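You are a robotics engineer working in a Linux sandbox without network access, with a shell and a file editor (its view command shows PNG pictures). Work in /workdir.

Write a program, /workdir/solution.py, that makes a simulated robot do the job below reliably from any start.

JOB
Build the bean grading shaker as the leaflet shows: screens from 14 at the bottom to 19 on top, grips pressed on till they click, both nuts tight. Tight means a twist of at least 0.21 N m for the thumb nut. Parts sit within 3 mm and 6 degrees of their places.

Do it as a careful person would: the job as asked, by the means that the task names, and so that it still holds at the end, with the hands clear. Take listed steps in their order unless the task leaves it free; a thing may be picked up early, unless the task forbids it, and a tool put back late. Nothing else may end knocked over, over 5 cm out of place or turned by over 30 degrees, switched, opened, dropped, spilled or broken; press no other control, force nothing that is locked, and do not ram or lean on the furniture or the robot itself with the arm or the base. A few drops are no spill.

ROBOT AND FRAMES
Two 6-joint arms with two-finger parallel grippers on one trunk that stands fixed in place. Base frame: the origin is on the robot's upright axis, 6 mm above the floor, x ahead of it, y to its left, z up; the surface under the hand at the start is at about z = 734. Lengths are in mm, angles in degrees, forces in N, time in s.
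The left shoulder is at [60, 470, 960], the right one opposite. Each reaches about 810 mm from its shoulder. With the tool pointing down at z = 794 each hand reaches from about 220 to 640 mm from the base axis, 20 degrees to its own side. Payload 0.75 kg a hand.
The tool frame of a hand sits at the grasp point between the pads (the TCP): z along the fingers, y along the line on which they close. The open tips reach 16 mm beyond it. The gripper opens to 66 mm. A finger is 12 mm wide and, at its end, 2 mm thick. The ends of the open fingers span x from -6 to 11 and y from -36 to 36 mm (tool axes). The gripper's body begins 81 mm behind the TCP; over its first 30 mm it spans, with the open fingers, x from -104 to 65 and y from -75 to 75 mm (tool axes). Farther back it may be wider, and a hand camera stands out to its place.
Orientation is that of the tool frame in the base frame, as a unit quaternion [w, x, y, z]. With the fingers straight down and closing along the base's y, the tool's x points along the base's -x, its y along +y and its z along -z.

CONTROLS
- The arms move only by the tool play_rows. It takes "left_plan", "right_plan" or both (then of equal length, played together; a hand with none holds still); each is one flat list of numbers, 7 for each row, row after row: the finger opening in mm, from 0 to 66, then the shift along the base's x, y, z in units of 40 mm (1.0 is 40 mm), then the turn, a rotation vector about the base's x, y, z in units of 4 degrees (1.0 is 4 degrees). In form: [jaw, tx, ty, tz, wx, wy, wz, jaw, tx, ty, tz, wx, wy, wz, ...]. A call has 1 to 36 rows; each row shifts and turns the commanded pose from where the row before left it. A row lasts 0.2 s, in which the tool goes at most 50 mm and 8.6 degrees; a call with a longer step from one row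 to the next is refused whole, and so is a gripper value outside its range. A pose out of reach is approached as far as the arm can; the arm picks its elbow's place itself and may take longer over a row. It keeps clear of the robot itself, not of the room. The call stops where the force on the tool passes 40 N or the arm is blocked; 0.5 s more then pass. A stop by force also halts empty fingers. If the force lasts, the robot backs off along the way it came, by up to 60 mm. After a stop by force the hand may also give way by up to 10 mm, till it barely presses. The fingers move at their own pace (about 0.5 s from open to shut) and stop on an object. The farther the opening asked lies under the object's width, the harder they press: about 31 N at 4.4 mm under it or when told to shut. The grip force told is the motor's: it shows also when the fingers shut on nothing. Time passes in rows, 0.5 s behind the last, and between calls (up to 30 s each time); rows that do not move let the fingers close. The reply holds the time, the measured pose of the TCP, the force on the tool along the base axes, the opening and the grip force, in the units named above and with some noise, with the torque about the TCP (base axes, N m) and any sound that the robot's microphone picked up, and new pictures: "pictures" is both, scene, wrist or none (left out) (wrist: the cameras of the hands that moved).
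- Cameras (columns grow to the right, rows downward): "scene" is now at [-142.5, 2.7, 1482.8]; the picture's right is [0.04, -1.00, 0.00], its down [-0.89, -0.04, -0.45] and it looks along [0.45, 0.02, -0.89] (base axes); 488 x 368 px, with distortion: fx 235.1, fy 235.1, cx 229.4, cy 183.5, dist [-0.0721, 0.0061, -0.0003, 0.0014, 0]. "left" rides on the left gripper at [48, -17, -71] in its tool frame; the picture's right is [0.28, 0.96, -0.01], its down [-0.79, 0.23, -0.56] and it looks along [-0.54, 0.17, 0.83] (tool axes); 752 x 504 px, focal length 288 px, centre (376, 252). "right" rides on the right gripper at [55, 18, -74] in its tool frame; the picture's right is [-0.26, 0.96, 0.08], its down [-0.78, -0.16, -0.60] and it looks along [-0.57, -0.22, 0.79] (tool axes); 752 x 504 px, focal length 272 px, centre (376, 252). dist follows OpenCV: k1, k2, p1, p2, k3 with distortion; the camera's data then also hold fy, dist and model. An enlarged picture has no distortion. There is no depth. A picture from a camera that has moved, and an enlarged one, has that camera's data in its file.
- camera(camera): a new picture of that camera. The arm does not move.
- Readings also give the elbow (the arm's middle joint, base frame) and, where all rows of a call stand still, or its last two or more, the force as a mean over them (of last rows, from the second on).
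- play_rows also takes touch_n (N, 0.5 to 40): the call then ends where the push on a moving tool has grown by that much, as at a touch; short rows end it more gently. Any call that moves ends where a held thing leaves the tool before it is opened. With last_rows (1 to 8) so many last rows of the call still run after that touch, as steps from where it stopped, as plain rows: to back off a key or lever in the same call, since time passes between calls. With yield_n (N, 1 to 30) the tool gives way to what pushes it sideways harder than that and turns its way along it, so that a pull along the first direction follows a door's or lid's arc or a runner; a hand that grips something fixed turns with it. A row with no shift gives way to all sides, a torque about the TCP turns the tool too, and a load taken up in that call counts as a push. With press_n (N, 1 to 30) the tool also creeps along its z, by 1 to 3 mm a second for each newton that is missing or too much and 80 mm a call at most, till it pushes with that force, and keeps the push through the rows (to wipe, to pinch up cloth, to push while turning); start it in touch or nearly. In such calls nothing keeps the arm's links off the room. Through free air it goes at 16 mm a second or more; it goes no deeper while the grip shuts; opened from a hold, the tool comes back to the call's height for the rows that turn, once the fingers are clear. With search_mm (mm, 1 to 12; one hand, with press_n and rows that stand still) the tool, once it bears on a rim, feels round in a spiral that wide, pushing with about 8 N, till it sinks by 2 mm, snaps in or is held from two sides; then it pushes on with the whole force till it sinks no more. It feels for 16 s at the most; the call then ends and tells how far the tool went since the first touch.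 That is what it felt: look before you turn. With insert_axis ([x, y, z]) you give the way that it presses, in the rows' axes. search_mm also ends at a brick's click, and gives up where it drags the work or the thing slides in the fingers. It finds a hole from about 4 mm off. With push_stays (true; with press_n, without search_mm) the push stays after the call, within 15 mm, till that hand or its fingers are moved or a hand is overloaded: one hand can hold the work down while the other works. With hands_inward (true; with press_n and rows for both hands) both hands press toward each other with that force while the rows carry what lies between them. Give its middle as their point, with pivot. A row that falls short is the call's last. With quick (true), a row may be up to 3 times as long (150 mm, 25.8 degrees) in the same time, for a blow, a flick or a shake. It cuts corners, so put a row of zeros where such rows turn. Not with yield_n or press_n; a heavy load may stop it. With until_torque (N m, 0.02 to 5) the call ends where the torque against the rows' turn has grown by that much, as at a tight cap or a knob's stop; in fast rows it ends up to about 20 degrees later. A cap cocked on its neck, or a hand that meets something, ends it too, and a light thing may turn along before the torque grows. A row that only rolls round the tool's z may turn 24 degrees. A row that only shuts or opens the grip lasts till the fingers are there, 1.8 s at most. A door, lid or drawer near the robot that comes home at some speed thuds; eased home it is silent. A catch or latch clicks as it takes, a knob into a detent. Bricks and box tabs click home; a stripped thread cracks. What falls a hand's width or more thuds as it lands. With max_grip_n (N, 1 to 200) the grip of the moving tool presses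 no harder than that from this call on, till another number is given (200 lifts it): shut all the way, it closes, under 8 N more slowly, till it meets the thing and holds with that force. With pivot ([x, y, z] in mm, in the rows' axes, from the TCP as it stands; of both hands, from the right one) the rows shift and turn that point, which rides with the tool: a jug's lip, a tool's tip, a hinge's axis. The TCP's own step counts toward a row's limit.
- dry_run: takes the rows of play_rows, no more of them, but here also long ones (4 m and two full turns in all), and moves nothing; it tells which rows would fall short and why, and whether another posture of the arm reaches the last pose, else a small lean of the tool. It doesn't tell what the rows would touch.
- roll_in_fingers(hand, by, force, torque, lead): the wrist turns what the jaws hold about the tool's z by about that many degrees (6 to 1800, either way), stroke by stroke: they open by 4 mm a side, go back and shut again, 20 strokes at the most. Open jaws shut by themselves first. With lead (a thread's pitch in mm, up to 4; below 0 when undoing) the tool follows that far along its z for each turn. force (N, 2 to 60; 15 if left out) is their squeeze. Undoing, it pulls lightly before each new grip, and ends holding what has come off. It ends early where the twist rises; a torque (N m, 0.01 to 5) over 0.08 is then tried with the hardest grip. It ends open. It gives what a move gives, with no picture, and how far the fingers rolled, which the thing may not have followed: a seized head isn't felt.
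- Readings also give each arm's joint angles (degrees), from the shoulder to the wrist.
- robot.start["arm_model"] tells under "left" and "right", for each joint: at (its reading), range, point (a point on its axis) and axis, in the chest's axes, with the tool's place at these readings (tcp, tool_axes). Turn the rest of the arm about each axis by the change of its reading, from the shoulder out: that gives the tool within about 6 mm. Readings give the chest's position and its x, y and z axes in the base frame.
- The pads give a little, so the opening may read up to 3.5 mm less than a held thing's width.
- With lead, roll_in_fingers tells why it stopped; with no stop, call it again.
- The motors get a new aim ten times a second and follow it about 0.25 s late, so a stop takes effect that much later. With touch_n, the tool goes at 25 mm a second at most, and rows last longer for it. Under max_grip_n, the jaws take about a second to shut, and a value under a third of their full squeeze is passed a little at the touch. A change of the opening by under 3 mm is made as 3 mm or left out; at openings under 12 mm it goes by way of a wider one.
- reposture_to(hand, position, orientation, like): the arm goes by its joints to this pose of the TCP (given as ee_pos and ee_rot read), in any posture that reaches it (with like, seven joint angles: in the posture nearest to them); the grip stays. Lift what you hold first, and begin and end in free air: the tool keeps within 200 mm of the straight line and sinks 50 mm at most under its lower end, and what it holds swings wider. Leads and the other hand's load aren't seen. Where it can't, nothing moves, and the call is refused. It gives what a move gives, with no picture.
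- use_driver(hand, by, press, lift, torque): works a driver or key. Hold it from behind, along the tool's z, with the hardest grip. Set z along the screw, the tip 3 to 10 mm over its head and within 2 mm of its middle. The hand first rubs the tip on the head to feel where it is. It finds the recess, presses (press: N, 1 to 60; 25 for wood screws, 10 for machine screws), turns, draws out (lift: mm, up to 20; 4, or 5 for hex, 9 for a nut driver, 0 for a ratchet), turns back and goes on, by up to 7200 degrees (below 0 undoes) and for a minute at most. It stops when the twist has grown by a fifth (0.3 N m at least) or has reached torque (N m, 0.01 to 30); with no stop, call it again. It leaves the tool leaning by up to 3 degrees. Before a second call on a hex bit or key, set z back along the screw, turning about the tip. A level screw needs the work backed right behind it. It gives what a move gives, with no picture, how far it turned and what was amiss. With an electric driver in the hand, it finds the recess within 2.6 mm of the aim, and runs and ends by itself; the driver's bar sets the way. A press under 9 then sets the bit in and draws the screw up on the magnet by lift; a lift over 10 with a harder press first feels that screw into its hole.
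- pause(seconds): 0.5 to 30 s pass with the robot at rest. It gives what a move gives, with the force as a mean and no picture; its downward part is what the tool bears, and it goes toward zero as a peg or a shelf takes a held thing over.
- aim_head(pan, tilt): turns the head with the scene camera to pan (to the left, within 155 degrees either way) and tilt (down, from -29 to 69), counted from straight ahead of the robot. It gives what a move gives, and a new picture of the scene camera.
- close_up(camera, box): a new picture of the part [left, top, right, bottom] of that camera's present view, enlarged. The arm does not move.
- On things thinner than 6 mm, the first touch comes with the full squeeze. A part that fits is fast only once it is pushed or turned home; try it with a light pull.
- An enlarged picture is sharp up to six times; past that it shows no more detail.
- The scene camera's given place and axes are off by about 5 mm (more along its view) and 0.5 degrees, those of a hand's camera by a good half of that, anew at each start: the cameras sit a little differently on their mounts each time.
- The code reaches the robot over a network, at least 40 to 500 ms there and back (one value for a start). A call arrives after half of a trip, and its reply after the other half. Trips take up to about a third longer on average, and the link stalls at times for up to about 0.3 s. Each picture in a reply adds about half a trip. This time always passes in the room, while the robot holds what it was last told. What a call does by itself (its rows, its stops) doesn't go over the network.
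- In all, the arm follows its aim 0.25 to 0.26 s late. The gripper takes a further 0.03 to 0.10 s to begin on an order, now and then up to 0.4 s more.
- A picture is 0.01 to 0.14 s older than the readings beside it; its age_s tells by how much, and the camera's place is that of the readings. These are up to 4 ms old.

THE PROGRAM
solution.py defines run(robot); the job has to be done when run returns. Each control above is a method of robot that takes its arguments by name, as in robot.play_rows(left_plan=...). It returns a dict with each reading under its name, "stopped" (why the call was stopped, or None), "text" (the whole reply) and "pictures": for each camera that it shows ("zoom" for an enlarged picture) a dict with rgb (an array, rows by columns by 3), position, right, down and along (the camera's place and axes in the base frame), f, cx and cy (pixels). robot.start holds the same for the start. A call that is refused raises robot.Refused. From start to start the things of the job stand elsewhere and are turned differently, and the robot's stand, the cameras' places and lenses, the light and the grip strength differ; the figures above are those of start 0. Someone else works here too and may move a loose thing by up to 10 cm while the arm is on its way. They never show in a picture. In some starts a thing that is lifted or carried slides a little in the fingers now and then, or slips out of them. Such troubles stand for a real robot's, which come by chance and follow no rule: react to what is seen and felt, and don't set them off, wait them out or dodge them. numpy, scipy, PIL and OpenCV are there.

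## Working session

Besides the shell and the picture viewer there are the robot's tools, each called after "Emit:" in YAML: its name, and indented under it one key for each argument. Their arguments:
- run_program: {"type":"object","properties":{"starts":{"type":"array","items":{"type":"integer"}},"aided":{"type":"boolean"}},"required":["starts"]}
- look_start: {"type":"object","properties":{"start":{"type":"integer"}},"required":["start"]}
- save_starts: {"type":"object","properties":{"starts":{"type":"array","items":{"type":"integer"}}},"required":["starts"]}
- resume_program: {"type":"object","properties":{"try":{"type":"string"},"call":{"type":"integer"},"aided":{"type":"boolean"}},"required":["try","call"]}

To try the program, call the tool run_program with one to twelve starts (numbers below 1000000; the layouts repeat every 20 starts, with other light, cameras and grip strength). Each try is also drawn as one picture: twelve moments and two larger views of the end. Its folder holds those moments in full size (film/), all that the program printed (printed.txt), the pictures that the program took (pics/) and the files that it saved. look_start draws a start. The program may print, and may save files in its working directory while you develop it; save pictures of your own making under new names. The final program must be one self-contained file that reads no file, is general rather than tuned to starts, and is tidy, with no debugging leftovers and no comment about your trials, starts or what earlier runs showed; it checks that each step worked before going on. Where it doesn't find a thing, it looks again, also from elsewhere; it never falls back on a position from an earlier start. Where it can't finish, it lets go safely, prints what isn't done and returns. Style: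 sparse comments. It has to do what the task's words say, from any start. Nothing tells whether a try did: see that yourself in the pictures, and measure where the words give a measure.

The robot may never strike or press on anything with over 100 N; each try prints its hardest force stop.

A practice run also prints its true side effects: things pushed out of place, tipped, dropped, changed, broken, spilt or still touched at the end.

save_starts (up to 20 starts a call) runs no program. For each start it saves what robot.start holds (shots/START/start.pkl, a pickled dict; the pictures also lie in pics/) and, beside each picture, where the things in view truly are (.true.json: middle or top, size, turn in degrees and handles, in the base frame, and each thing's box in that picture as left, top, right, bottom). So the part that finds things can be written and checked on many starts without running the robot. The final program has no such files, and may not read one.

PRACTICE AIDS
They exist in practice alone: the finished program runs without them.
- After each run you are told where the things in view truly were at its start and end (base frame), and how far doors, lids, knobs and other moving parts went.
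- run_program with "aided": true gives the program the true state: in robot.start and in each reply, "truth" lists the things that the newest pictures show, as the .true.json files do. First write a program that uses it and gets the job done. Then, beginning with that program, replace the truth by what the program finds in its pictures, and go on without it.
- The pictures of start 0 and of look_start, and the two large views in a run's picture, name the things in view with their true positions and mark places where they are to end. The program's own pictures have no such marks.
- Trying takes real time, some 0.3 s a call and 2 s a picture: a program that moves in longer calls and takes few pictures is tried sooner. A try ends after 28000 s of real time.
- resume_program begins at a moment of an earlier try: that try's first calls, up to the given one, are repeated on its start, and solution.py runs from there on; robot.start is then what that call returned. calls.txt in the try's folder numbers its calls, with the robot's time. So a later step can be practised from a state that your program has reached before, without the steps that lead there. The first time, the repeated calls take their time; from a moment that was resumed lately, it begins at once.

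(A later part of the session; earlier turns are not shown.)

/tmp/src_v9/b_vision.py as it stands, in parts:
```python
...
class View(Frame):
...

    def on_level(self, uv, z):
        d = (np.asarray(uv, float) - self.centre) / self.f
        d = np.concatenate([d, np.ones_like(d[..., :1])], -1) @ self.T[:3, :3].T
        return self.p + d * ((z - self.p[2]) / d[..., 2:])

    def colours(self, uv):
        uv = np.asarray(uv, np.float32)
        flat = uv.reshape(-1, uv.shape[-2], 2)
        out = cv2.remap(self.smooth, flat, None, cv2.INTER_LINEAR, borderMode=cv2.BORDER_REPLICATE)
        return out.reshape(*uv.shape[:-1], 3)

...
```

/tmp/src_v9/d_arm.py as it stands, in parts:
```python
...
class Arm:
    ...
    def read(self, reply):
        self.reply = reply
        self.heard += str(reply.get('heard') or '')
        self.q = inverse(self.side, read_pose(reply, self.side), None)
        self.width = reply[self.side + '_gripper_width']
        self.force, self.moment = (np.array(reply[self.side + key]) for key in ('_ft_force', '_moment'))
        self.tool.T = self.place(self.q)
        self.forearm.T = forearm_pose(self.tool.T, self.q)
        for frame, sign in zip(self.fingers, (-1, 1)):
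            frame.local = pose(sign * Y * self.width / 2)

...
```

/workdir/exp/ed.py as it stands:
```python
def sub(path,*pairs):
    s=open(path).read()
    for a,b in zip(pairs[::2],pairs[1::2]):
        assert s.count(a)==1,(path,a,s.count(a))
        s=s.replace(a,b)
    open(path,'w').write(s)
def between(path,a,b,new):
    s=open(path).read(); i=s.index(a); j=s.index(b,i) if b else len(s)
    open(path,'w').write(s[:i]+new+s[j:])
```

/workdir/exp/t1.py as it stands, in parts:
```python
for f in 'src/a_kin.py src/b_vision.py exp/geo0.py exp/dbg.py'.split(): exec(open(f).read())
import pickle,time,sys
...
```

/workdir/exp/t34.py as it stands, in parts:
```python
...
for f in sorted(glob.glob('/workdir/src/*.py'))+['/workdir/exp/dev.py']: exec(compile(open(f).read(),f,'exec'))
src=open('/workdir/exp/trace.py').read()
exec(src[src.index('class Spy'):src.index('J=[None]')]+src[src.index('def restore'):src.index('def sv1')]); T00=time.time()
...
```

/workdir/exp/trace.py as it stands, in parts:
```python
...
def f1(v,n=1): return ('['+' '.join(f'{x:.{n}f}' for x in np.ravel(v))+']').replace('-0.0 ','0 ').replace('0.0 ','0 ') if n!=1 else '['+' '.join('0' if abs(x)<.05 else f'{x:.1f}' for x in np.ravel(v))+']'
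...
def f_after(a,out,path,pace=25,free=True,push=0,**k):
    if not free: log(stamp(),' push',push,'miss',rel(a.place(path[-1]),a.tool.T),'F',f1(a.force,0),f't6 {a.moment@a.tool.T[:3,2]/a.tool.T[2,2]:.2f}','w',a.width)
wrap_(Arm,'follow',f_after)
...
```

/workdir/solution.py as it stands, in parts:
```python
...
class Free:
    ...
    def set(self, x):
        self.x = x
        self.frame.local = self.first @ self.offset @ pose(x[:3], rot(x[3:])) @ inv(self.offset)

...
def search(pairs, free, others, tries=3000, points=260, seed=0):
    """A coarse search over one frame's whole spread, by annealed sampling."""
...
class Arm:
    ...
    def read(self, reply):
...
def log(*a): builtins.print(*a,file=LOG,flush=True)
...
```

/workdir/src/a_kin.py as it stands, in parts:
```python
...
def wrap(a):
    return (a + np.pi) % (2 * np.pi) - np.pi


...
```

Emit:
resume_program:
  try: "041_start94"
  call: 525

```text
start 94: the program ran to its end; ended at 801 s after 59 calls; force stops 0; side effects: none; picture: runs/042_start94/film.png
truly, at the start (base frame, mm): catch pan middle [386.0, -129.0, 765.0], turned -101.0 degrees; blue grading screen middle [562.0, 313.0, 765.0], turned -76.0 degrees; red grading screen middle [485.0, -216.0, 765.0], turned -85.0 degrees; yellow grading screen middle [582.0, 168.0, 765.0], turned 147.0 degrees; green grading screen middle [589.0, 15.0, 765.0], turned -72.0 degrees; black grading screen middle [436.0, 440.0, 765.0], turned -94.0 degrees; white grading screen middle [597.0, -103.0, 765.0], turned -89.0 degrees; shaker lid middle [316.0, 264.0, 763.0], turned -76.0 degrees; clamp bar middle [310.0, 45.0, 761.0], turned -64.0 degrees; rubber buffer middle [632.0, 437.0, 755.0], turned 78.0 degrees; rubber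 buffer middle [647.0, -180.0, 755.0], turned 96.0 degrees; thumb nut middle [513.0, 418.0, 755.0], turned -70.0 degrees; shaker grip middle [312.0, 404.0, 762.0], turned 53.0 degrees; thumb nut middle [681.0, -159.0, 755.0], turned -76.0 degrees; shaker grip middle [358.0, -271.0, 762.0], turned -137.0 degrees; shaker base middle [447.0, 96.0, 891.0], turned -87.0 degrees
truly, at the end (base frame, mm): catch pan middle [447.0, 97.0, 784.0], turned -44.0 degrees; blue grading screen middle [448.0, 97.0, 811.0], turned -58.0 degrees; red grading screen middle [448.0, 96.0, 839.0], turned 176.0 degrees; yellow grading screen middle [447.0, 95.0, 867.0], turned -119.0 degrees; green grading screen middle [447.0, 96.0, 895.0], turned -112.0 degrees; black grading screen middle [448.0, 96.0, 923.0], turned -127.0 degrees; white grading screen middle [449.0, 96.0, 951.0], turned -128.0 degrees; shaker lid middle [449.0, 95.0, 976.0], turned 92.0 degrees; clamp bar middle [446.0, 97.0, 1000.0], turned 94.0 degrees; rubber buffer middle [632.0, 437.0, 755.0], turned 78.0 degrees; rubber buffer middle [647.0, -180.0, 755.0], turned 96.0 degrees; thumb nut middle [513.0, 418.0, 755.0], turned -70.0 degrees; shaker grip middle [440.0, 200.0, 790.0], turned 85.0 degrees; thumb nut middle [681.0, -159.0, 755.0], turned -76.0 degrees; shaker grip middle [453.0, -7.0, 790.0], turned -66.0 degrees; stirring paddle middle [273.0, 500.0, 772.0], turned -137.0 degrees
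```

```bash
cd /workdir && grep -E "REVIEW|PICK|TROUBLE|SEAT" runs/042_start94/log.txt | cut -c1-170; cat src/*.py > solution.py; python3 - <<'E'
import ast,re,collections
s=open('/workdir/solution.py').read(); t=ast.parse(s)
words=collections.Counter(re.findall(r'\w+',s))
names=set()
for n in ast.walk(t):
    if isinstance(n,(ast.FunctionDef,ast.ClassDef)): names.add(n.name)
    if isinstance(n,ast.Name) and isinstance(n.ctx,ast.Store): names.add(n.id)
    if isinstance(n,ast.Attribute) and isinstance(n.ctx,ast.Store): names.add(n.attr)
    if isinstance(n,ast.alias): names.add(n.asname or n.name)
print('once:',[n for n in names if words[n]==1])
for f in ast.walk(t):
    if isinstance(f,ast.FunctionDef):
        st={n.id for n in ast.walk(f) if isinstance(n,ast.Name) and isinstance(n.ctx,ast.Store)}|{a.arg for a in f.args.args}
        ld={n.id for n in ast.walk(f) if isinstance(n,ast.Name) and isinstance(n.ctx,ast.Load)}
        if st-ld-{'_','self'}: print(f.name,st-ld-{'_','self'})
print(max(map(len,s.splitlines())),len(s.splitlines()))
E
grep -nE "open\(|pickle|truth|print\(|imwrite" solution.py; sed -n 14,125p src/a_kin.py
```

```text
#517 REVIEW gone ['clamp bar'] new [('clamp bar', '[300 43 742]', 14)] base [0.1 0 0]
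#517 PICK [300 43] l -24
#534 see 0.94 tool [1.6 0.8 -0.7][-0.1 0.2 -0.1] part [-0.5 -0.4 -1.1][0.1 1.1 0.1] base [0.4 0.5] SEAT [-0.4 0.2 65.5] [2.0 -0.4] 
#541 see 0.96 tool [-0.6 0 0.7][0 -0.1 -0.1] part [0 -0.2 0][-0.1 0.2 0] base [-0.3 -0.1] SEAT [-0.8 0.6 49.2] [0.8 -0.4] 
#549 see 0.94 tool [0.4 -0.1 -0.4][0 0 0] part [0 0.3 0.3][-0.1 0.2 0] base [0.3 0] SEAT [0.2 -0.5 33.7] [0.2 0.2] 
#558 see 0.96 tool [-0.5 -0.4 -0.3][-0.1 -0.3 0.4] part [0.1 0 0.6][0.5 0.2 0] base [0 -0.1] SEAT [-0.4 0.6 -0.1] [-0.5 -0.1] 
#569 SITS True SEAT [-0.7 0.2 0] [0 0] [0.98] ?
once: ['wrap', 'force', 'on_level']
edges {'eye'}
122 2015
2010:        print(f'All parts are on, but these sit over {TOLERANCE} mm off: {off}.' if off else 'The shaker is built.')
2015:        print(f'Stopped: {trouble}. Not mounted: {missing or "nothing"}.')

X, Y, Z = np.eye(3)
rad, deg = np.radians, np.degrees
norm, inv = np.linalg.norm, np.linalg.inv


def unit(v):
    v = np.asarray(v, float)
    return v / np.maximum(norm(v, axis=-1, keepdims=True), 1e-12)


def rot(vec):
    return Rotation.from_rotvec(vec).as_matrix()


def rotvec(R):
    return Rotation.from_matrix(R[:3, :3]).as_rotvec()


def pose(p=(0, 0, 0), R=None):
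    T = np.eye(4)
    T[:3, 3] = p
    if R is not None:
        T[:3, :3] = R
    return T


def apply(T, P):
    return np.asarray(P, float) @ T[:3, :3].T + T[:3, 3]


def rz(a):
    c, s = np.cos(a), np.sin(a)
    return np.array([[c, -s, 0], [s, c, 0], [0, 0, 1]])


def ry(a):
    c, s = np.cos(a), np.sin(a)
    return np.array([[c, 0, s], [0, 1, 0], [-s, 0, c]])


DOWN = ry(np.pi)


def wrap(a):
    return (a + np.pi) % (2 * np.pi) - np.pi


def blend(A, B, t):
    return pose(A[:3, 3] + t * (B[:3, 3] - A[:3, 3]), rot(t * rotvec(B[:3, :3] @ A[:3, :3].T)) @ A[:3, :3])


def gap(A, B):
    """Distance in mm and angle in degrees between two poses."""
    return norm(A[:3, 3] - B[:3, 3]), deg(norm(rotvec(A[:3, :3] @ B[:3, :3].T)))


def shifted(T, d):
    return pose(T[:3, 3] + d, T[:3, :3])


UPPER, FORE, HAND, CRANK = 305.85, 300.0, 199.85, rad(11.227)
Q_MIN, Q_MAX = rad([-110, -80, 24, -130, 12, -175]), rad([110, 72, 160, 130, 126, 175])
SHOULDER = {'left': np.array([60., 470, 960]), 'right': np.array([60., -470, 960])}


def chain(side, q):
    """Elbow, wrist, tool pose and joint axes for six joint angles."""
    A = rz(q[0])
    B = A @ ry(q[1] + q[2])
    C = B @ rz(q[3]) @ ry(q[4])
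    elbow = SHOULDER[side] + UPPER * (A @ ry(q[1] + CRANK))[:, 2]
    wrist = elbow + FORE * B[:, 2]
    axes = np.array([Z, A[:, 1], A[:, 1], B[:, 2], C[:, 1], C[:, 2]])
    return elbow, wrist, pose(wrist + HAND * C[:, 2], C @ rz(q[5])), axes


def forward(side, q):
    return chain(side, q)[2]


def jacobian(side, q):
    elbow, wrist, T, axes = chain(side, q)
    points = np.array([SHOULDER[side], SHOULDER[side], elbow, wrist, wrist, wrist])
    return np.vstack([np.cross(axes, T[:3, 3] - points).T, axes.T])


def carry(frame, about):
    """Turns a small world motion about one pose's origin into a motion in another pose's axes."""
    R, d = frame[:3, :3].T, frame[:3, 3] - about[:3, 3]
    return np.block([[R, R @ np.cross(np.eye(3), d).T], [0 * R, R]])


def allowed(q, margin):
    return bool(np.all((q > Q_MIN + rad(margin)) & (q < Q_MAX - rad(margin))))


def inverse(side, T, margin=0.0):
    """Joint angles with the elbow up and the wrist unflipped; with a margin, None where they are out of range."""
    w = T[:3, 3] - HAND * T[:3, 2] - SHOULDER[side]
    bend = np.arccos(np.clip((w @ w - UPPER ** 2 - FORE ** 2) / (2 * UPPER * FORE), -1, 1))
    q0 = np.arctan2(w[1], w[0])
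    q1 = np.arctan2(np.hypot(w[0], w[1]), w[2]) - np.arctan2(FORE * np.sin(bend), UPPER + FORE * np.cos(bend)) - CRANK
    q2 = bend + CRANK
    M = (rz(q0) @ ry(q1 + q2)).T @ T[:3, :3]
    q = np.array([q0, q1, q2, np.arctan2(M[1, 2], M[0, 2]), np.arccos(np.clip(M[2, 2], -1, 1)),
                  np.arctan2(M[2, 1], -M[2, 0])])
    return q if margin is None or allowed(q, margin) else None
```

```bash
cd /workdir && python3 - <<'E'
exec(open('exp/ed.py').read())
if 'def wrap' in open('src/a_kin.py').read():
  between('src/a_kin.py','def wrap(a)','def blend','')
  between('src/b_vision.py','    def on_level','    def colours','')
  sub('src/d_arm.py',"self.force, self.moment = (np.array(reply[self.side + key]) for key in ('_ft_force', '_moment'))","self.moment = np.array(reply[self.side + '_moment'])")
  sub('exp/trace.py',"f1(a.force,0)","f1(a.reply[a.side+'_ft_force'],0)")
E
cat src/*.py > solution.py && python3 -m py_compile solution.py && grep -nE "\bwrap\(|on_level|\.force\b" solution.py; rm -rf /tmp/src_v10; cp -r src /tmp/src_v10; md5sum solution.py
```

```text
a8bb564ede71f509142b40f968abe9f7  solution.py
```

Emit:
run_program:
  starts: [73,76,78,79,80,114]

```text
start 73: the program ran to its end; ended at 2069 s after 1224 calls; force stops 0; side effects: none; picture: runs/043_start73/film.png
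truly, at the start (base frame, mm): catch pan middle [316.0, 133.0, 763.0], turned -94.0 degrees; blue grading screen middle [503.0, 130.0, 763.0], turned -88.0 degrees; red grading screen middle [530.0, -398.0, 763.0], turned -176.0 degrees; yellow grading screen middle [640.0, 134.0, 763.0], turned 106.0 degrees; green grading screen middle [614.0, -130.0, 763.0], turned -58.0 degrees; black grading screen middle [403.0, 277.0, 763.0], turned -105.0 degrees; white grading screen middle [574.0, -253.0, 763.0], turned -67.0 degrees; shaker lid middle [379.0, -314.0, 761.0], turned -80.0 degrees; clamp bar middle [309.0, -98.0, 757.0], turned 97.0 degrees; rubber buffer middle [554.0, 343.0, 754.0], turned -18.0 degrees; rubber buffer middle [687.0, -315.0, 754.0], turned 119.0 degrees; thumb nut middle [638.0, 236.0, 754.0], turned -90.0 degrees; shaker grip middle [259.0, 237.0, 761.0], turned 175.0 degrees; thumb nut middle [609.0, -361.0, 754.0], turned -165.0 degrees; shaker grip middle [473.0, -255.0, 761.0], turned 176.0 degrees; wooden ribs middle [336.0, -83.0, 750.0], turned -84.0 degrees
truly, at the end (base frame, mm): catch pan middle [440.0, -70.0, 782.0], turned -155.0 degrees; blue grading screen middle [441.0, -69.0, 809.0], turned 5.0 degrees; red grading screen middle [441.0, -68.0, 837.0], turned -60.0 degrees; yellow grading screen middle [442.0, -67.0, 864.0], turned 149.0 degrees; green grading screen middle [441.0, -68.0, 892.0], turned -100.0 degrees; black grading screen middle [441.0, -69.0, 919.0], turned 160.0 degrees; white grading screen middle [440.0, -69.0, 946.0], turned -136.0 degrees; shaker lid middle [440.0, -69.0, 972.0], turned 135.0 degrees; clamp bar middle [439.0, -70.0, 995.0], turned -80.0 degrees; rubber buffer middle [429.0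, -4.0, 1010.0], turned -118.0 degrees; rubber buffer middle [451.0, -135.0, 1010.0], turned -177.0 degrees; thumb nut middle [428.0, -4.0, 1026.0], turned -129.0 degrees; shaker grip middle [422.0, 30.0, 788.0], turned 101.0 degrees; thumb nut middle [451.0, -135.0, 1026.0], turned 137.0 degrees; shaker grip middle [457.0, -170.0, 788.0], turned 3.0 degrees; stirring paddle middle [396.0, 449.0, 771.0], turned -40.0 degrees
The shaker is built.

start 76: the program ran to its end; ended at 2215 s after 1158 calls; force stops 0; side effects: none; picture: runs/043_start76/film.png
truly, at the start (base frame, mm): catch pan middle [300.0, -166.0, 754.0], turned -90.0 degrees; blue grading screen middle [555.0, 227.0, 754.0], turned -95.0 degrees; red grading screen middle [407.0, -277.0, 754.0], turned -110.0 degrees; yellow grading screen middle [694.0, 161.0, 754.0], turned 73.0 degrees; green grading screen middle [604.0, -35.0, 754.0], turned -123.0 degrees; black grading screen middle [496.0, 369.0, 754.0], turned -165.0 degrees; white grading screen middle [523.0, -212.0, 754.0], turned -101.0 degrees; shaker lid middle [414.0, 259.0, 752.0], turned 44.0 degrees; clamp bar middle [295.0, -15.0, 751.0], turned -99.0 degrees; rubber buffer middle [610.0, 288.0, 744.0], turned 93.0 degrees; rubber buffer middle [402.0, -203.0, 744.0], turned 23.0 degrees; thumb nut middle [638.0, 379.0, 744.0], turned -34.0 degrees; shaker grip middle [351.0, 374.0, 752.0], turned 119.0 degrees; thumb nut middle [508.0, -346.0, 744.0], turned -150.0 degrees; shaker grip middle [287.0, -352.0, 752.0], turned -143.0 degrees; wooden ribs middle [296.0, -9.0, 740.0], turned -100.0 degrees
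truly, at the end (base frame, mm): catch pan middle [425.0, 39.0, 773.0], turned 6.0 degrees; blue grading screen middle [426.0, 38.0, 800.0], turned -66.0 degrees; red grading screen middle [427.0, 38.0, 828.0], turned -82.0 degrees; yellow grading screen middle [427.0, 38.0, 855.0], turned 101.0 degrees; green grading screen middle [427.0, 38.0, 883.0], turned -130.0 degrees; black grading screen middle [426.0, 38.0, 910.0], turned 144.0 degrees; white grading screen middle [426.0, 39.0, 937.0], turned -179.0 degrees; shaker lid middle [426.0, 40.0, 963.0], turned -140.0 degrees; clamp bar middle [425.0, 39.0, 986.0], turned 103.0 degrees; rubber buffer middle [410.0, 104.0, 1001.0], turned 20.0 degrees; rubber buffer middle [439.0, -25.0, 1001.0], turned -40.0 degrees; thumb nut middle [410.0, 104.0, 1017.0], turned 60.0 degrees; shaker grip middle [402.0, 138.0, 779.0], turned 96.0 degrees; thumb nut middle [439.0, -26.0, 1017.0], turned -50.0 degrees; shaker grip middle [447.0, -60.0, 779.0], turned -88.0 degrees; stirring paddle middle [361.0, 496.0, 764.0], turned -127.0 degrees
The shaker is built.

start 78: the program ran to its end; ended at 2418 s after 1195 calls; force stops 0; side effects: none; picture: runs/043_start78/film.png
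truly, at the start (base frame, mm): catch pan middle [422.0, -220.0, 754.0], turned -81.0 degrees; blue grading screen middle [620.0, 187.0, 754.0], turned 10.0 degrees; red grading screen middle [403.0, -353.0, 754.0], turned -123.0 degrees; yellow grading screen middle [609.0, 53.0, 754.0], turned -95.0 degrees; green grading screen middle [601.0, -80.0, 754.0], turned -85.0 degrees; black grading screen middle [551.0, 300.0, 754.0], turned 160.0 degrees; white grading screen middle [591.0, -242.0, 754.0], turned -76.0 degrees; shaker lid middle [425.0, 183.0, 752.0], turned -87.0 degrees; clamp bar middle [359.0, 12.0, 750.0], turned -78.0 degrees; rubber buffer middle [461.0, 318.0, 744.0], turned -120.0 degrees; rubber buffer middle [591.0, -394.0, 744.0], turned 109.0 degrees; thumb nut middle [637.0, 385.0, 744.0], turned -65.0 degrees; shaker grip middle [392.0, 302.0, 751.0], turned -105.0 degrees; thumb nut middle [703.0, -386.0, 744.0], turned 61.0 degrees; shaker grip middle [308.0, -354.0, 751.0], turned 107.0 degrees; shaker base middle [476.0, -13.0, 876.0], turned -93.0 degrees
truly, at the end (base frame, mm): catch pan middle [478.0, -13.0, 772.0], turned -38.0 degrees; blue grading screen middle [478.0, -12.0, 799.0], turned -8.0 degrees; red grading screen middle [478.0, -12.0, 826.0], turned -34.0 degrees; yellow grading screen middle [477.0, -13.0, 853.0], turned -32.0 degrees; green grading screen middle [477.0, -12.0, 880.0], turned -172.0 degrees; black grading screen middle [478.0, -12.0, 906.0], turned 91.0 degrees; white grading screen middle [477.0, -12.0, 933.0], turned -114.0 degrees; shaker lid middle [477.0, -12.0, 958.0], turned -125.0 degrees; clamp bar middle [477.0, -12.0, 981.0], turned -93.0 degrees; rubber buffer middle [481.0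, 53.0, 996.0], turned 130.0 degrees; rubber buffer middle [474.0, -77.0, 996.0], turned 99.0 degrees; thumb nut middle [481.0, 53.0, 1011.0], turned -113.0 degrees; shaker grip middle [483.0, 87.0, 778.0], turned 69.0 degrees; thumb nut middle [474.0, -78.0, 1011.0], turned 178.0 degrees; shaker grip middle [472.0, -112.0, 778.0], turned -70.0 degrees; sweeper brush middle [368.0, 528.0, 759.0], turned -102.0 degrees
The shaker is built.

start 79: the program ran to its end; ended at 2146 s after 1094 calls; force stops 0; side effects: none; picture: runs/043_start79/film.png
truly, at the start (base frame, mm): catch pan middle [312.0, -286.0, 755.0], turned 91.0 degrees; blue grading screen middle [513.0, 146.0, 755.0], turned -97.0 degrees; red grading screen middle [511.0, -365.0, 755.0], turned -87.0 degrees; yellow grading screen middle [618.0, 41.0, 755.0], turned -100.0 degrees; green grading screen middle [596.0, -144.0, 755.0], turned -106.0 degrees; black grading screen middle [584.0, 276.0, 755.0], turned -101.0 degrees; white grading screen middle [551.0, -261.0, 755.0], turned -104.0 degrees; shaker lid middle [408.0, 238.0, 753.0], turned 2.0 degrees; clamp bar middle [370.0, 13.0, 753.0], turned 83.0 degrees; rubber buffer middle [565.0, -77.0, 746.0], turned -154.0 degrees; rubber buffer middle [370.0, -417.0, 746.0], turned -61.0 degrees; thumb nut middle [617.0, 146.0, 746.0], turned 46.0 degrees; shaker grip middle [464.0, 358.0, 753.0], turned -111.0 degrees; thumb nut middle [641.0, -286.0, 746.0], turned 116.0 degrees; shaker grip middle [422.0, -355.0, 753.0], turned 15.0 degrees; wooden ribs middle [352.0, -2.0, 743.0], turned -96.0 degrees
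truly, at the end (base frame, mm): catch pan middle [470.0, -46.0, 773.0], turned -141.0 degrees; blue grading screen middle [471.0, -45.0, 799.0], turned -48.0 degrees; red grading screen middle [470.0, -46.0, 825.0], turned -66.0 degrees; yellow grading screen middle [470.0, -46.0, 851.0], turned -63.0 degrees; green grading screen middle [469.0, -46.0, 877.0], turned -164.0 degrees; black grading screen middle [468.0, -46.0, 903.0], turned -173.0 degrees; white grading screen middle [468.0, -46.0, 929.0], turned -153.0 degrees; shaker lid middle [467.0, -46.0, 953.0], turned -53.0 degrees; clamp bar middle [470.0, -45.0, 976.0], turned 84.0 degrees; rubber buffer middle [476.0, 17.0, 990.0], turned 155.0 degrees; rubber buffer middle [463.0, -109.0, 990.0], turned -137.0 degrees; thumb nut middle [476.0, 17.0, 1005.0], turned -16.0 degrees; shaker grip middle [479.0, 50.0, 779.0], turned 105.0 degrees; thumb nut middle [463.0, -109.0, 1005.0], turned 173.0 degrees; shaker grip middle [460.0, -142.0, 779.0], turned -114.0 degrees; sweeper brush middle [388.0, 500.0, 758.0], turned -99.0 degrees
The shaker is built.

start 80: the program ran to its end; ended at 2133 s after 1270 calls; force stops 0; side effects: none; picture: runs/043_start80/film.png
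truly, at the start (base frame, mm): catch pan middle [294.0, -318.0, 752.0], turned -164.0 degrees; blue grading screen middle [619.0, 103.0, 752.0], turned -118.0 degrees; red grading screen middle [392.0, -402.0, 752.0], turned -101.0 degrees; yellow grading screen middle [597.0, -71.0, 752.0], turned -127.0 degrees; green grading screen middle [574.0, -216.0, 752.0], turned -89.0 degrees; black grading screen middle [487.0, 224.0, 752.0], turned -119.0 degrees; white grading screen middle [543.0, -340.0, 752.0], turned -98.0 degrees; shaker lid middle [402.0, 89.0, 750.0], turned -110.0 degrees; clamp bar middle [362.0, -72.0, 749.0], turned -104.0 degrees; rubber buffer middle [490.0, 97.0, 742.0], turned -22.0 degrees; rubber buffer middle [604.0, -433.0, 742.0], turned 111.0 degrees; thumb nut middle [609.0, 256.0, 742.0], turned -86.0 degrees; shaker grip middle [392.0, 248.0, 749.0], turned -11.0 degrees; thumb nut middle [556.0, -497.0, 742.0], turned -180.0 degrees; shaker grip middle [409.0, -496.0, 749.0], turned -127.0 degrees; wooden ribs middle [359.0, -69.0, 738.0], turned -97.0 degrees
truly, at the end (base frame, mm): catch pan middle [443.0, -104.0, 771.0], turned -9.0 degrees; blue grading screen middle [443.0, -103.0, 798.0], turned -146.0 degrees; red grading screen middle [442.0, -103.0, 826.0], turned 8.0 degrees; yellow grading screen middle [442.0, -103.0, 854.0], turned -41.0 degrees; green grading screen middle [442.0, -104.0, 882.0], turned -156.0 degrees; black grading screen middle [442.0, -103.0, 910.0], turned -170.0 degrees; white grading screen middle [443.0, -104.0, 938.0], turned 4.0 degrees; shaker lid middle [442.0, -104.0, 963.0], turned -149.0 degrees; clamp bar middle [443.0, -104.0, 987.0], turned -94.0 degrees; rubber buffer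 middle [447.0, -36.0, 1002.0], turned 22.0 degrees; rubber buffer middle [436.0, -171.0, 1002.0], turned -162.0 degrees; thumb nut middle [447.0, -37.0, 1018.0], turned -82.0 degrees; shaker grip middle [450.0, -1.0, 777.0], turned 68.0 degrees; thumb nut middle [437.0, -171.0, 1018.0], turned -117.0 degrees; shaker grip middle [434.0, -207.0, 777.0], turned -112.0 degrees; sweeper brush middle [412.0, 391.0, 755.0], turned -133.0 degrees
The shaker is built.

start 114: the program ran to its end; ended at 1848 s after 1168 calls; force stops 0; side effects: none; picture: runs/043_start114/film.png
truly, at the start (base frame, mm): catch pan middle [386.0, -129.0, 765.0], turned -101.0 degrees; blue grading screen middle [562.0, 313.0, 765.0], turned -76.0 degrees; red grading screen middle [485.0, -215.0, 765.0], turned -85.0 degrees; yellow grading screen middle [582.0, 168.0, 765.0], turned 147.0 degrees; green grading screen middle [589.0, 15.0, 765.0], turned -72.0 degrees; black grading screen middle [436.0, 440.0, 765.0], turned -94.0 degrees; white grading screen middle [597.0, -103.0, 765.0], turned -89.0 degrees; shaker lid middle [316.0, 264.0, 763.0], turned -76.0 degrees; clamp bar middle [310.0, 45.0, 761.0], turned -64.0 degrees; rubber buffer middle [632.0, 437.0, 755.0], turned 78.0 degrees; rubber buffer middle [647.0, -180.0, 755.0], turned 96.0 degrees; thumb nut middle [513.0, 418.0, 755.0], turned -70.0 degrees; shaker grip middle [312.0, 404.0, 762.0], turned 53.0 degrees; thumb nut middle [681.0, -158.0, 755.0], turned -76.0 degrees; shaker grip middle [358.0, -271.0, 762.0], turned -137.0 degrees; stirring paddle middle [388.0, 549.0, 772.0], turned -99.0 degrees
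truly, at the end (base frame, mm): catch pan middle [446.0, 97.0, 784.0], turned -46.0 degrees; blue grading screen middle [446.0, 97.0, 811.0], turned -61.0 degrees; red grading screen middle [446.0, 97.0, 839.0], turned -175.0 degrees; yellow grading screen middle [446.0, 97.0, 867.0], turned -108.0 degrees; green grading screen middle [446.0, 96.0, 895.0], turned -122.0 degrees; black grading screen middle [446.0, 97.0, 923.0], turned -169.0 degrees; white grading screen middle [446.0, 96.0, 951.0], turned -115.0 degrees; shaker lid middle [446.0, 95.0, 976.0], turned 93.0 degrees; clamp bar middle [445.0, 97.0, 1000.0], turned 93.0 degrees; rubber buffer middle [442.0, 165.0, 1015.0], turned 48.0 degrees; rubber buffer middle [450.0, 29.0, 1015.0], turned 88.0 degrees; thumb nut middle [442.0, 164.0, 1031.0], turned 141.0 degrees; shaker grip middle [440.0, 200.0, 790.0], turned 86.0 degrees; thumb nut middle [449.0, 29.0, 1031.0], turned -116.0 degrees; shaker grip middle [452.0, -7.0, 790.0], turned -59.0 degrees; stirring paddle middle [273.0, 500.0, 772.0], turned -137.0 degrees
The shaker is built.
```

```bash
cd /workdir && cp solution.py /tmp/solution_v10.py && cat > exp/drums.py <<'E'
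import re,glob,sys
for f in sorted(glob.glob(f'runs/{sys.argv[1]}_start*/log.txt')):
    step=None; last=''; pull=''; out=[]
    for l in open(f):
        m=re.search(r'STEP (\d+)',l)
        if m: step=int(m[1])
        m=re.search(r' see .*SEAT \[(\S+ \S+) ',l)
        if m: last=m[1]; pull=''
        m=re.search(r'push 0 miss \[(\S+ \S+) ',l)
        if m: pull=' p'+m[1]
        m=re.search(r'SITS True SEAT \[(\S+ \S+) ',l)
        if m and 2<=step<=9: out.append(f'({last}{pull} > {m[1]})')
    print(f[5:16],''.join(out))
E
python3 exp/drums.py '04[01]'; sed -n '/STEP 4/,/STEP 6/p' runs/041_start83/log.txt | cut -c1-175 | grep -vE "shut" | tail -62
```

```text
040_start52 (0 0 > 0.1 -0.3)(0.4 -0.4 > 0.7 -0.4)(0.6 -0.5 > 1.0 -0.6)(1.6 -0.9 p1.3 -1.0 > 1.8 -1.1)(3.3 0 p1.9 -1.2 > 1.0 -1.3)(2.3 -0.5 p1.4 -0.1 > 1.0 -0.7)(1.4 0.1 p1.2 -0.2 > 1.2 0.3)(2.3 0.1 p1.3 -0.4 > 1.2 -0.4)
040_start60 (0.3 0.5 > 0.1 0.2)(0.9 -1.0 p-0.2 0 > -0.3 0.6)(0.9 1.1 p0.4 0.8 > -1.7 0.7)(-0.7 1.4 p0.5 0.4 > 0.3 0.2)(0.5 0.9 > 1.0 0.9)(1.4 0.2 p0.5 0.1 > 1.3 0.4)(1.2 0.7 p1.2 0.8 > 0.8 1.0)(0.6 2.0 p0.1 1.1 > 1.8 0.5)
040_start63 
040_start64 (-0.5 1.0 > 0.3 0.9)(0.2 -1.6 p0.4 -1.4 > 0 -1.5)(0.6 -1.3 p0.6 -0.8 > 1.0 -0.8)(2.3 -1.1 p2.4 -1.1 > 1.5 0)(1.5 0 p1.2 0 > 1.4 -0.3)(0.2 -0.8 > 0.7 -1.2)(1.5 -0.4 p0.5 0.5 > 0.2 0)(0.8 1.0 p0.1 0.7 > 1.6 0.7)
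040_start70 (0.4 0.9 > -0.2 0.6)(0.3 0 > -0.1 -0.1)(0.9 -0.3 > 0.4 0.1)(0.5 -1.2 p0.5 -0.9 > 0.2 -0.5)(0.7 0.7 > 0.6 0.7)(0.9 0.2 > 0.9 0.2)(1.1 0.7 p0.4 1.0 > -0.1 0.6)(0.4 0.1 > 0.8 0.1)
040_start75 (-0.6 -1.6 p-0.7 -1.6 > 0.6 -0.5)(0.8 -1.2 p0.3 -0.8 > 0.6 -0.9)(1.8 0.9 p1.4 1.5 > 0.5 1.7)(1.3 0.5 p1.2 0.4 > 0.9 0)(2.0 1.1 p1.6 0.5 > 1.9 0.6)(2.1 -0.2 p0.6 0.4 > 1.1 0.4)(1.9 2.3 p1.8 2.4 > 1.1 2.3)(1.3 1.3 p1.5 1.0 > 2.6 1.1)
041_start83 (0.2 0.2 > 0 0.5)(0.2 -1.5 p-0.1 -0.2 > 0.7 1.6)(1.3 1.8 p0.8 0.9 > 1.2 2.2)(2.8 1.1 p1.4 1.2 > 2.4 1.8)(2.6 1.6 p1.7 1.2 > 1.9 1.2)(3.2 -0.3 p1.5 0.8 > 1.3 0.2)(1.9 0.6 p1.0 -1.1 > 1.3 -0.6)(1.1 -0.9 p-0.2 0.6 > 1.4 0.2)
041_start85 (-0.1 0.6 > 0.3 0.8)(-0.4 -0.4 > 0.5 0.6)(1.6 1.0 p1.0 0.5 > 1.0 1.1)(-0.5 0.8 > -0.8 1.1)(-0.3 0.9 > -0.1 1.1)(0.5 0 > 0.7 -0.1)(1.4 -0.7 p1.5 -0.7 > 1.7 -0.7)(2.0 -1.7 p0.8 -0.7 > 1.4 -1.0)
041_start86 (0.4 -0.3 > -0.1 -0.8)(0.8 -0.1 > -0.7 -0.4)(1.4 1.2 p0.7 -0.2 > -0.6 -0.9)(0.3 -2.1 p-0.4 -0.9 > -0.2 -1.2)(1.2 -0.9 p0.7 -0.8 > 0.7 -0.9)(1.6 -1.1 p1.2 -0.9 > 1.1 -0.8)(1.5 -0.2 p0.9 -0.3 > 0.8 0.1)(0.2 -0.3 > 0.7 -0.2)
041_start89 (0.2 0.6 > 0.3 0.2)(1.9 -0.7 p-0.2 -0.9 > -1.5 -1.0)(1.4 -0.6 p1.1 -0.4 > 0.3 -0.2)(0.4 -0.7 > -0.1 -0.7)(1.6 1.1 p1.5 1.1 > 0.7 1.2)(0.5 0.4 > 0.4 0.4)(1.3 0.2 p0.7 -0.1 > 0.2 0)(1.4 1.7 p0.3 0.5 > 0.7 0.8)
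041_start94 (1.5 -1.1 p1.1 -0.4 > -0.9 0.5)(0 0.3 > 0.5 0.3)(1.3 0.3 p0.6 1.1 > 0.5 0.6)(1.3 -1.5 p1.2 -1.4 > 0.8 -1.1)(2.7 0 p0.3 -0.9 > -0.9 -1.6)(-0.8 -0.6 > -0.6 -0.6)(0.1 -0.7 > 1.3 0.8)(1.6 -0.7 p1.3 -0.7 > 2.6 -0.8)
041_start97 (0.6 0.8 > -0.6 0.8)(0.6 -0.2 > 0.3 -0.1)(0.2 0.8 > 1.2 0.7)(0.6 0.4 > 0.4 -0.1)(1.3 0.3 p1.0 0.4 > 0.5 0.6)(0 0.6 > 0.7 0.5)(1.3 -0.1 p0.8 -0.2 > 0.6 0)(1.4 1.2 p0.5 0.7 > 1.0 0.6)
#248 see 0.92 tool [0.6 -0.2 0.8][0 0 0] part [0.1 0 0][0.1 0.2 0] base [0.4 0.1] SEAT [-0.1 0.7 14.6] [0.5 -0.1] 
#249  settle 1 [0.2 0 0.3][0 0 0] q [64 42 74 -44 36 -117] b 0.3
#250  push 0 miss [0.5 0.4 0.4][0 0.1 0] F [1 1 3] t6 -0.14 w 2.6
#251  push 0 miss [0.6 1.1 4.4][0.3 -0.2 0.1] F [0 3 7] t6 -0.21 w 2.6
#253 see 0.96 tool [0 0.1 -0.2][-0.2 0 -0.1] part [-0.4 -0.6 1.4][-0.9 -0.8 -0.1] base [-0.2 0] SEAT [1.0 1.8 2.7] [-0.9 0.7] 
#254  push 0 miss [0 0.9 3.2][0.1 -0.1 0] F [4 12 -3] t6 0.07 w 2.6
#255  push 0 miss [0.2 1.4 4.7][0.5 -0.1 0.3] F [-2 1 9] t6 -0.12 w 2.6
#257 see 0.93 tool [0.3 -0.2 -0.2][0.1 0 -0.1] part [0.1 -0.9 0.8][-1.8 -0.3 -1.0] base [0 0.1] SEAT [1.3 1.8 2.0] [-0.5 1.2] 
#258  push 0 miss [0.8 0.9 1.2][0.1 -0.2 -0.1] F [7 15 -4] t6 -0.08 w 2.6
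#269   base [-0.4 -0.2 0] 0.94
#270 SITS True SEAT [1.2 2.2 0] [0 0] [0.98] ?
#270 STEP 5 screen 16 (t411 w427 mem 404 base [419.0 24.4])
#270 PICK [552 57] l -40
#272 see 0.95 tool [0.9 -0.4 -0.5][-0.1 -0.1 0.1] part [0.5 -0.1 0][0 0 -1.3] base [-0.8 -0.2] 
#274 see 0.97 tool [0.2 0 0][0.1 0 -0.1] part [0.2 -0.2 0][0 0 0.4] base [-0.1 -0.1] 
#275  push 0 miss [-1.2 0.1 0.1][-0.2 0.5 0] F [-0 0 4] t6 -0.06 w 21.4
#276  push 0 miss [-0.8 -0.1 2.0][0 0.1 -0.1] F [-11 6 5] t6 -0.10 w 21.4
#277  push 0 miss [0.7 -1.1 2.8][-0.3 -0.2 0] F [1 0 2] t6 -0.13 w 21.4
#280  settle 3 [0.1 -0.1 -0.3][-0.1 -0.1 0] q [-29 55 63 -42 30 -122] b 0.2
#283 see 0.85 tool [-0.2 0.1 0.2][0 -0.1 0] part [1.2 -1.5 -0.1][-3.3 -2.4 0.1] base [-0.2 0] 
#287 see 0.84 tool [-0.1 -0.5 0.8][-0.1 0.3 0.1] part [0.2 0.4 0.2][-0.2 0.9 0] base [0.9 0.3] 
#291 see 0.80 tool [0.4 -0.3 0.1][0 0 0.1] part [-0.3 0.2 0.6][0.3 0.5 0] base [0.1 0.1] SEAT [-1.2 1.0 15.4] [0.5 -0.4] 
#292  settle 1 [0 0.5 -0.3][0.4 0.5 0] q [-62 43 64 32 83 72] b 0.1
#293  push 0 miss [-0.2 0.1 1.5][0 0 0.1] F [1 -3 4] t6 -0.09 w 3.0
#294  push 0 miss [0.9 -0.8 6.9][-0.2 -0.6 0] F [0 -4 10] t6 -0.11 w 3.0
#296 see 0.83 tool [-0.1 -0.2 0.1][0 0.1 -0.1] part [0.2 0 -0.3][0 -0.2 0] base [0.1 -0.2] SEAT [1.5 0.4 4.2] [-0.7 0.3] 
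#297  push 0 miss [1.1 -1.1 4.1][-0.2 -0.5 -0.1] F [-8 12 4] t6 -0.03 w 3.0
#298  push 0 miss [0.9 -1.3 6.2][0.1 -0.9 -0.5] F [3 -13 13] t6 -0.08 w 3.0
#300 see 0.82 tool [0 0.1 0][0 0 0.1] part [-0.4 0.5 0.8][0.8 -0.5 0] base [0 0] SEAT [0.9 0.5 4.4] [-1.4 -0.8] 
#305 see 0.82 tool [0.2 0.1 -0.1][0.1 -0.1 -0.1] part [0.8 -0.2 -1.0][-0.4 -0.3 0] base [-0.1 0.1] SEAT [2.5 1.4 14.1] [-0.4 0.4] 
#307  settle 2 [-0.4 0.4 -0.6][0.1 0.3 0.1] q [-62 43 64 31 83 73] b 0.1
#308  push 0 miss [-0.4 0.2 1.3][0 0 0.1] F [2 -4 3] t6 -0.09 w 3.0
#309  push 0 miss [0.1 -0.3 5.9][0 -0.6 -0.2] F [-6 8 8] t6 -0.17 w 3.0
#311 see 0.84 tool [-0.3 -0.1 0.1][0 0 0] part [0.5 0.6 0.3][0.9 -0.5 0.1] base [0 -0.1] SEAT [1.6 1.6 3.7] [-1.1 -0.8] 
#312  push 0 miss [0.3 0.1 4.5][0 -0.6 0] F [6 -13 1] t6 -0.08 w 2.6
#313  push 0 miss [0.4 -0.2 6.7][0 -0.8 -0.3] F [-0 -6 11] t6 -0.12 w 2.6
#315 see 0.83 tool [-0.1 -0.1 0][0 0 0.1] part [0.7 0.3 -0.4][0.2 -0.5 0] base [0 0] SEAT [1.8 1.4 3.7] [-1.3 -0.3] 
#319 see 0.80 tool [0.2 0.4 -0.2][-0.1 0 0] part [0.1 0.1 0.1][0.1 0.1 0] base [-0.1 0.1] SEAT [1.4 1.8 14.4] [0 -0.1] 
#323  settle 4 [0.6 -0.3 -0.1][0 -0.1 -0.1] q [-62 42 64 30 82 73] b 0.1
#324  push 0 miss [-0.6 -0.1 1.2][0 0 0.1] F [0 -2 4] t6 -0.15 w 2.6
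#325  push 0 miss [-0.1 -0.4 6.8][-0.1 -0.2 0.2] F [-0 -4 10] t6 -0.07 w 2.6
#327 see 0.82 tool [0.1 -0.3 0][0.1 0 0] part [0.4 0 0][-0.1 -0.5 0] base [0.1 -0.1] SEAT [2.3 1.0 4.0] [-0.8 0.2] 
#328  push 0 miss [0.8 -0.3 3.5][0.1 -0.7 -0.3] F [-6 8 6] t6 0.01 w 2.6
#329  push 0 miss [1.1 -0.1 6.0][0.1 -0.8 -0.2] F [0 -4 9] t6 -0.11 w 2.6
#331 see 0.83 tool [-0.2 -0.2 0][0 0 -0.1] part [0.2 0 0.1][0 -0.5 0] base [-0.1 0] SEAT [2.2 1.0 3.6] [-1.3 -0.1] 
#335 see 0.81 tool [0.1 0.4 -0.2][0 -0.1 0.1] part [-0.2 0.1 0.1][0.2 0.1 0] base [-0.2 0.1] SEAT [2.5 2.8 16.2] [0.1 -0.1] 
#338  settle 3 [0.1 0.1 -1.1][0.1 0.1 0.1] q [-61 43 63 29 83 74] b 0.1
#339  push 0 miss [-0.4 -1.6 1.2][0.1 -0.2 0] F [0 -3 5] t6 -0.10 w 2.6
#340  push 0 miss [-0.6 -1.9 5.9][0.3 -0.7 -0.6] F [2 -13 13] t6 -0.09 w 2.6
#342 see 0.96 tool [0 0 0.2][-0.1 0.1 -0.1] part [1.3 1.3 -0.6][-1.6 0.8 -0.1] base [0.2 -0.1] SEAT [2.8 1.1 2.7] [0.3 1.5] 
#343  push 0 miss [1.4 -0.1 3.4][-0.4 -0.1 0] F [-5 12 1] t6 0.00 w 2.6
#344  push 0 miss [1.2 -0.1 5.1][-0.3 -0.6 0] F [4 -8 8] t6 -0.02 w 2.6
#346 see 0.95 tool [0 0 0][0.1 0 0] part [-0.1 0.1 0.8][-0.1 -0.3 -0.3] base [-0.1 0] SEAT [2.3 1.4 3.4] [-0.9 0.3] 
#350 see 0.95 tool [0.3 -0.1 -0.2][-0.1 0.1 -0.1] part [0.1 -0.2 -0.5][0 0.1 0] base [0.1 0.1] SEAT [4.1 0.9 15.0] [0.1 0] 
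#353  settle 3 [-0.2 0.6 -0.7][0.1 0.1 0] q [-62 44 61 30 85 74] b 0.1
#354  push 0 miss [-1.2 0.8 -0.5][-0.1 -0.1 -0.1] F [-4 10 1] t6 0.01 w 2.6
#355  push 0 miss [-0.5 0.2 5.2][-0.2 -0.2 -0.1] F [-9 14 4] t6 -0.11 w 2.6
#357 see 0.98 tool [-0.2 0 0.1][0 0 0.1] part [0.2 0 -0.5][-0.1 0 0.2] base [-0.1 -0.1] SEAT [2.8 1.1 2.0] [-0.2 0.2] 
#358  push 0 miss [1.4 1.2 1.0][-0.1 -0.4 0.3] F [7 -9 1] t6 0.08 w 2.6
#369   base [-0.5 0 0] 0.95
#370 SITS True SEAT [2.4 1.8 0] [0 0] [1.0] ?
#370 STEP 6 screen 17 (t528 w618 mem 404 base [419.0 24.4])
```

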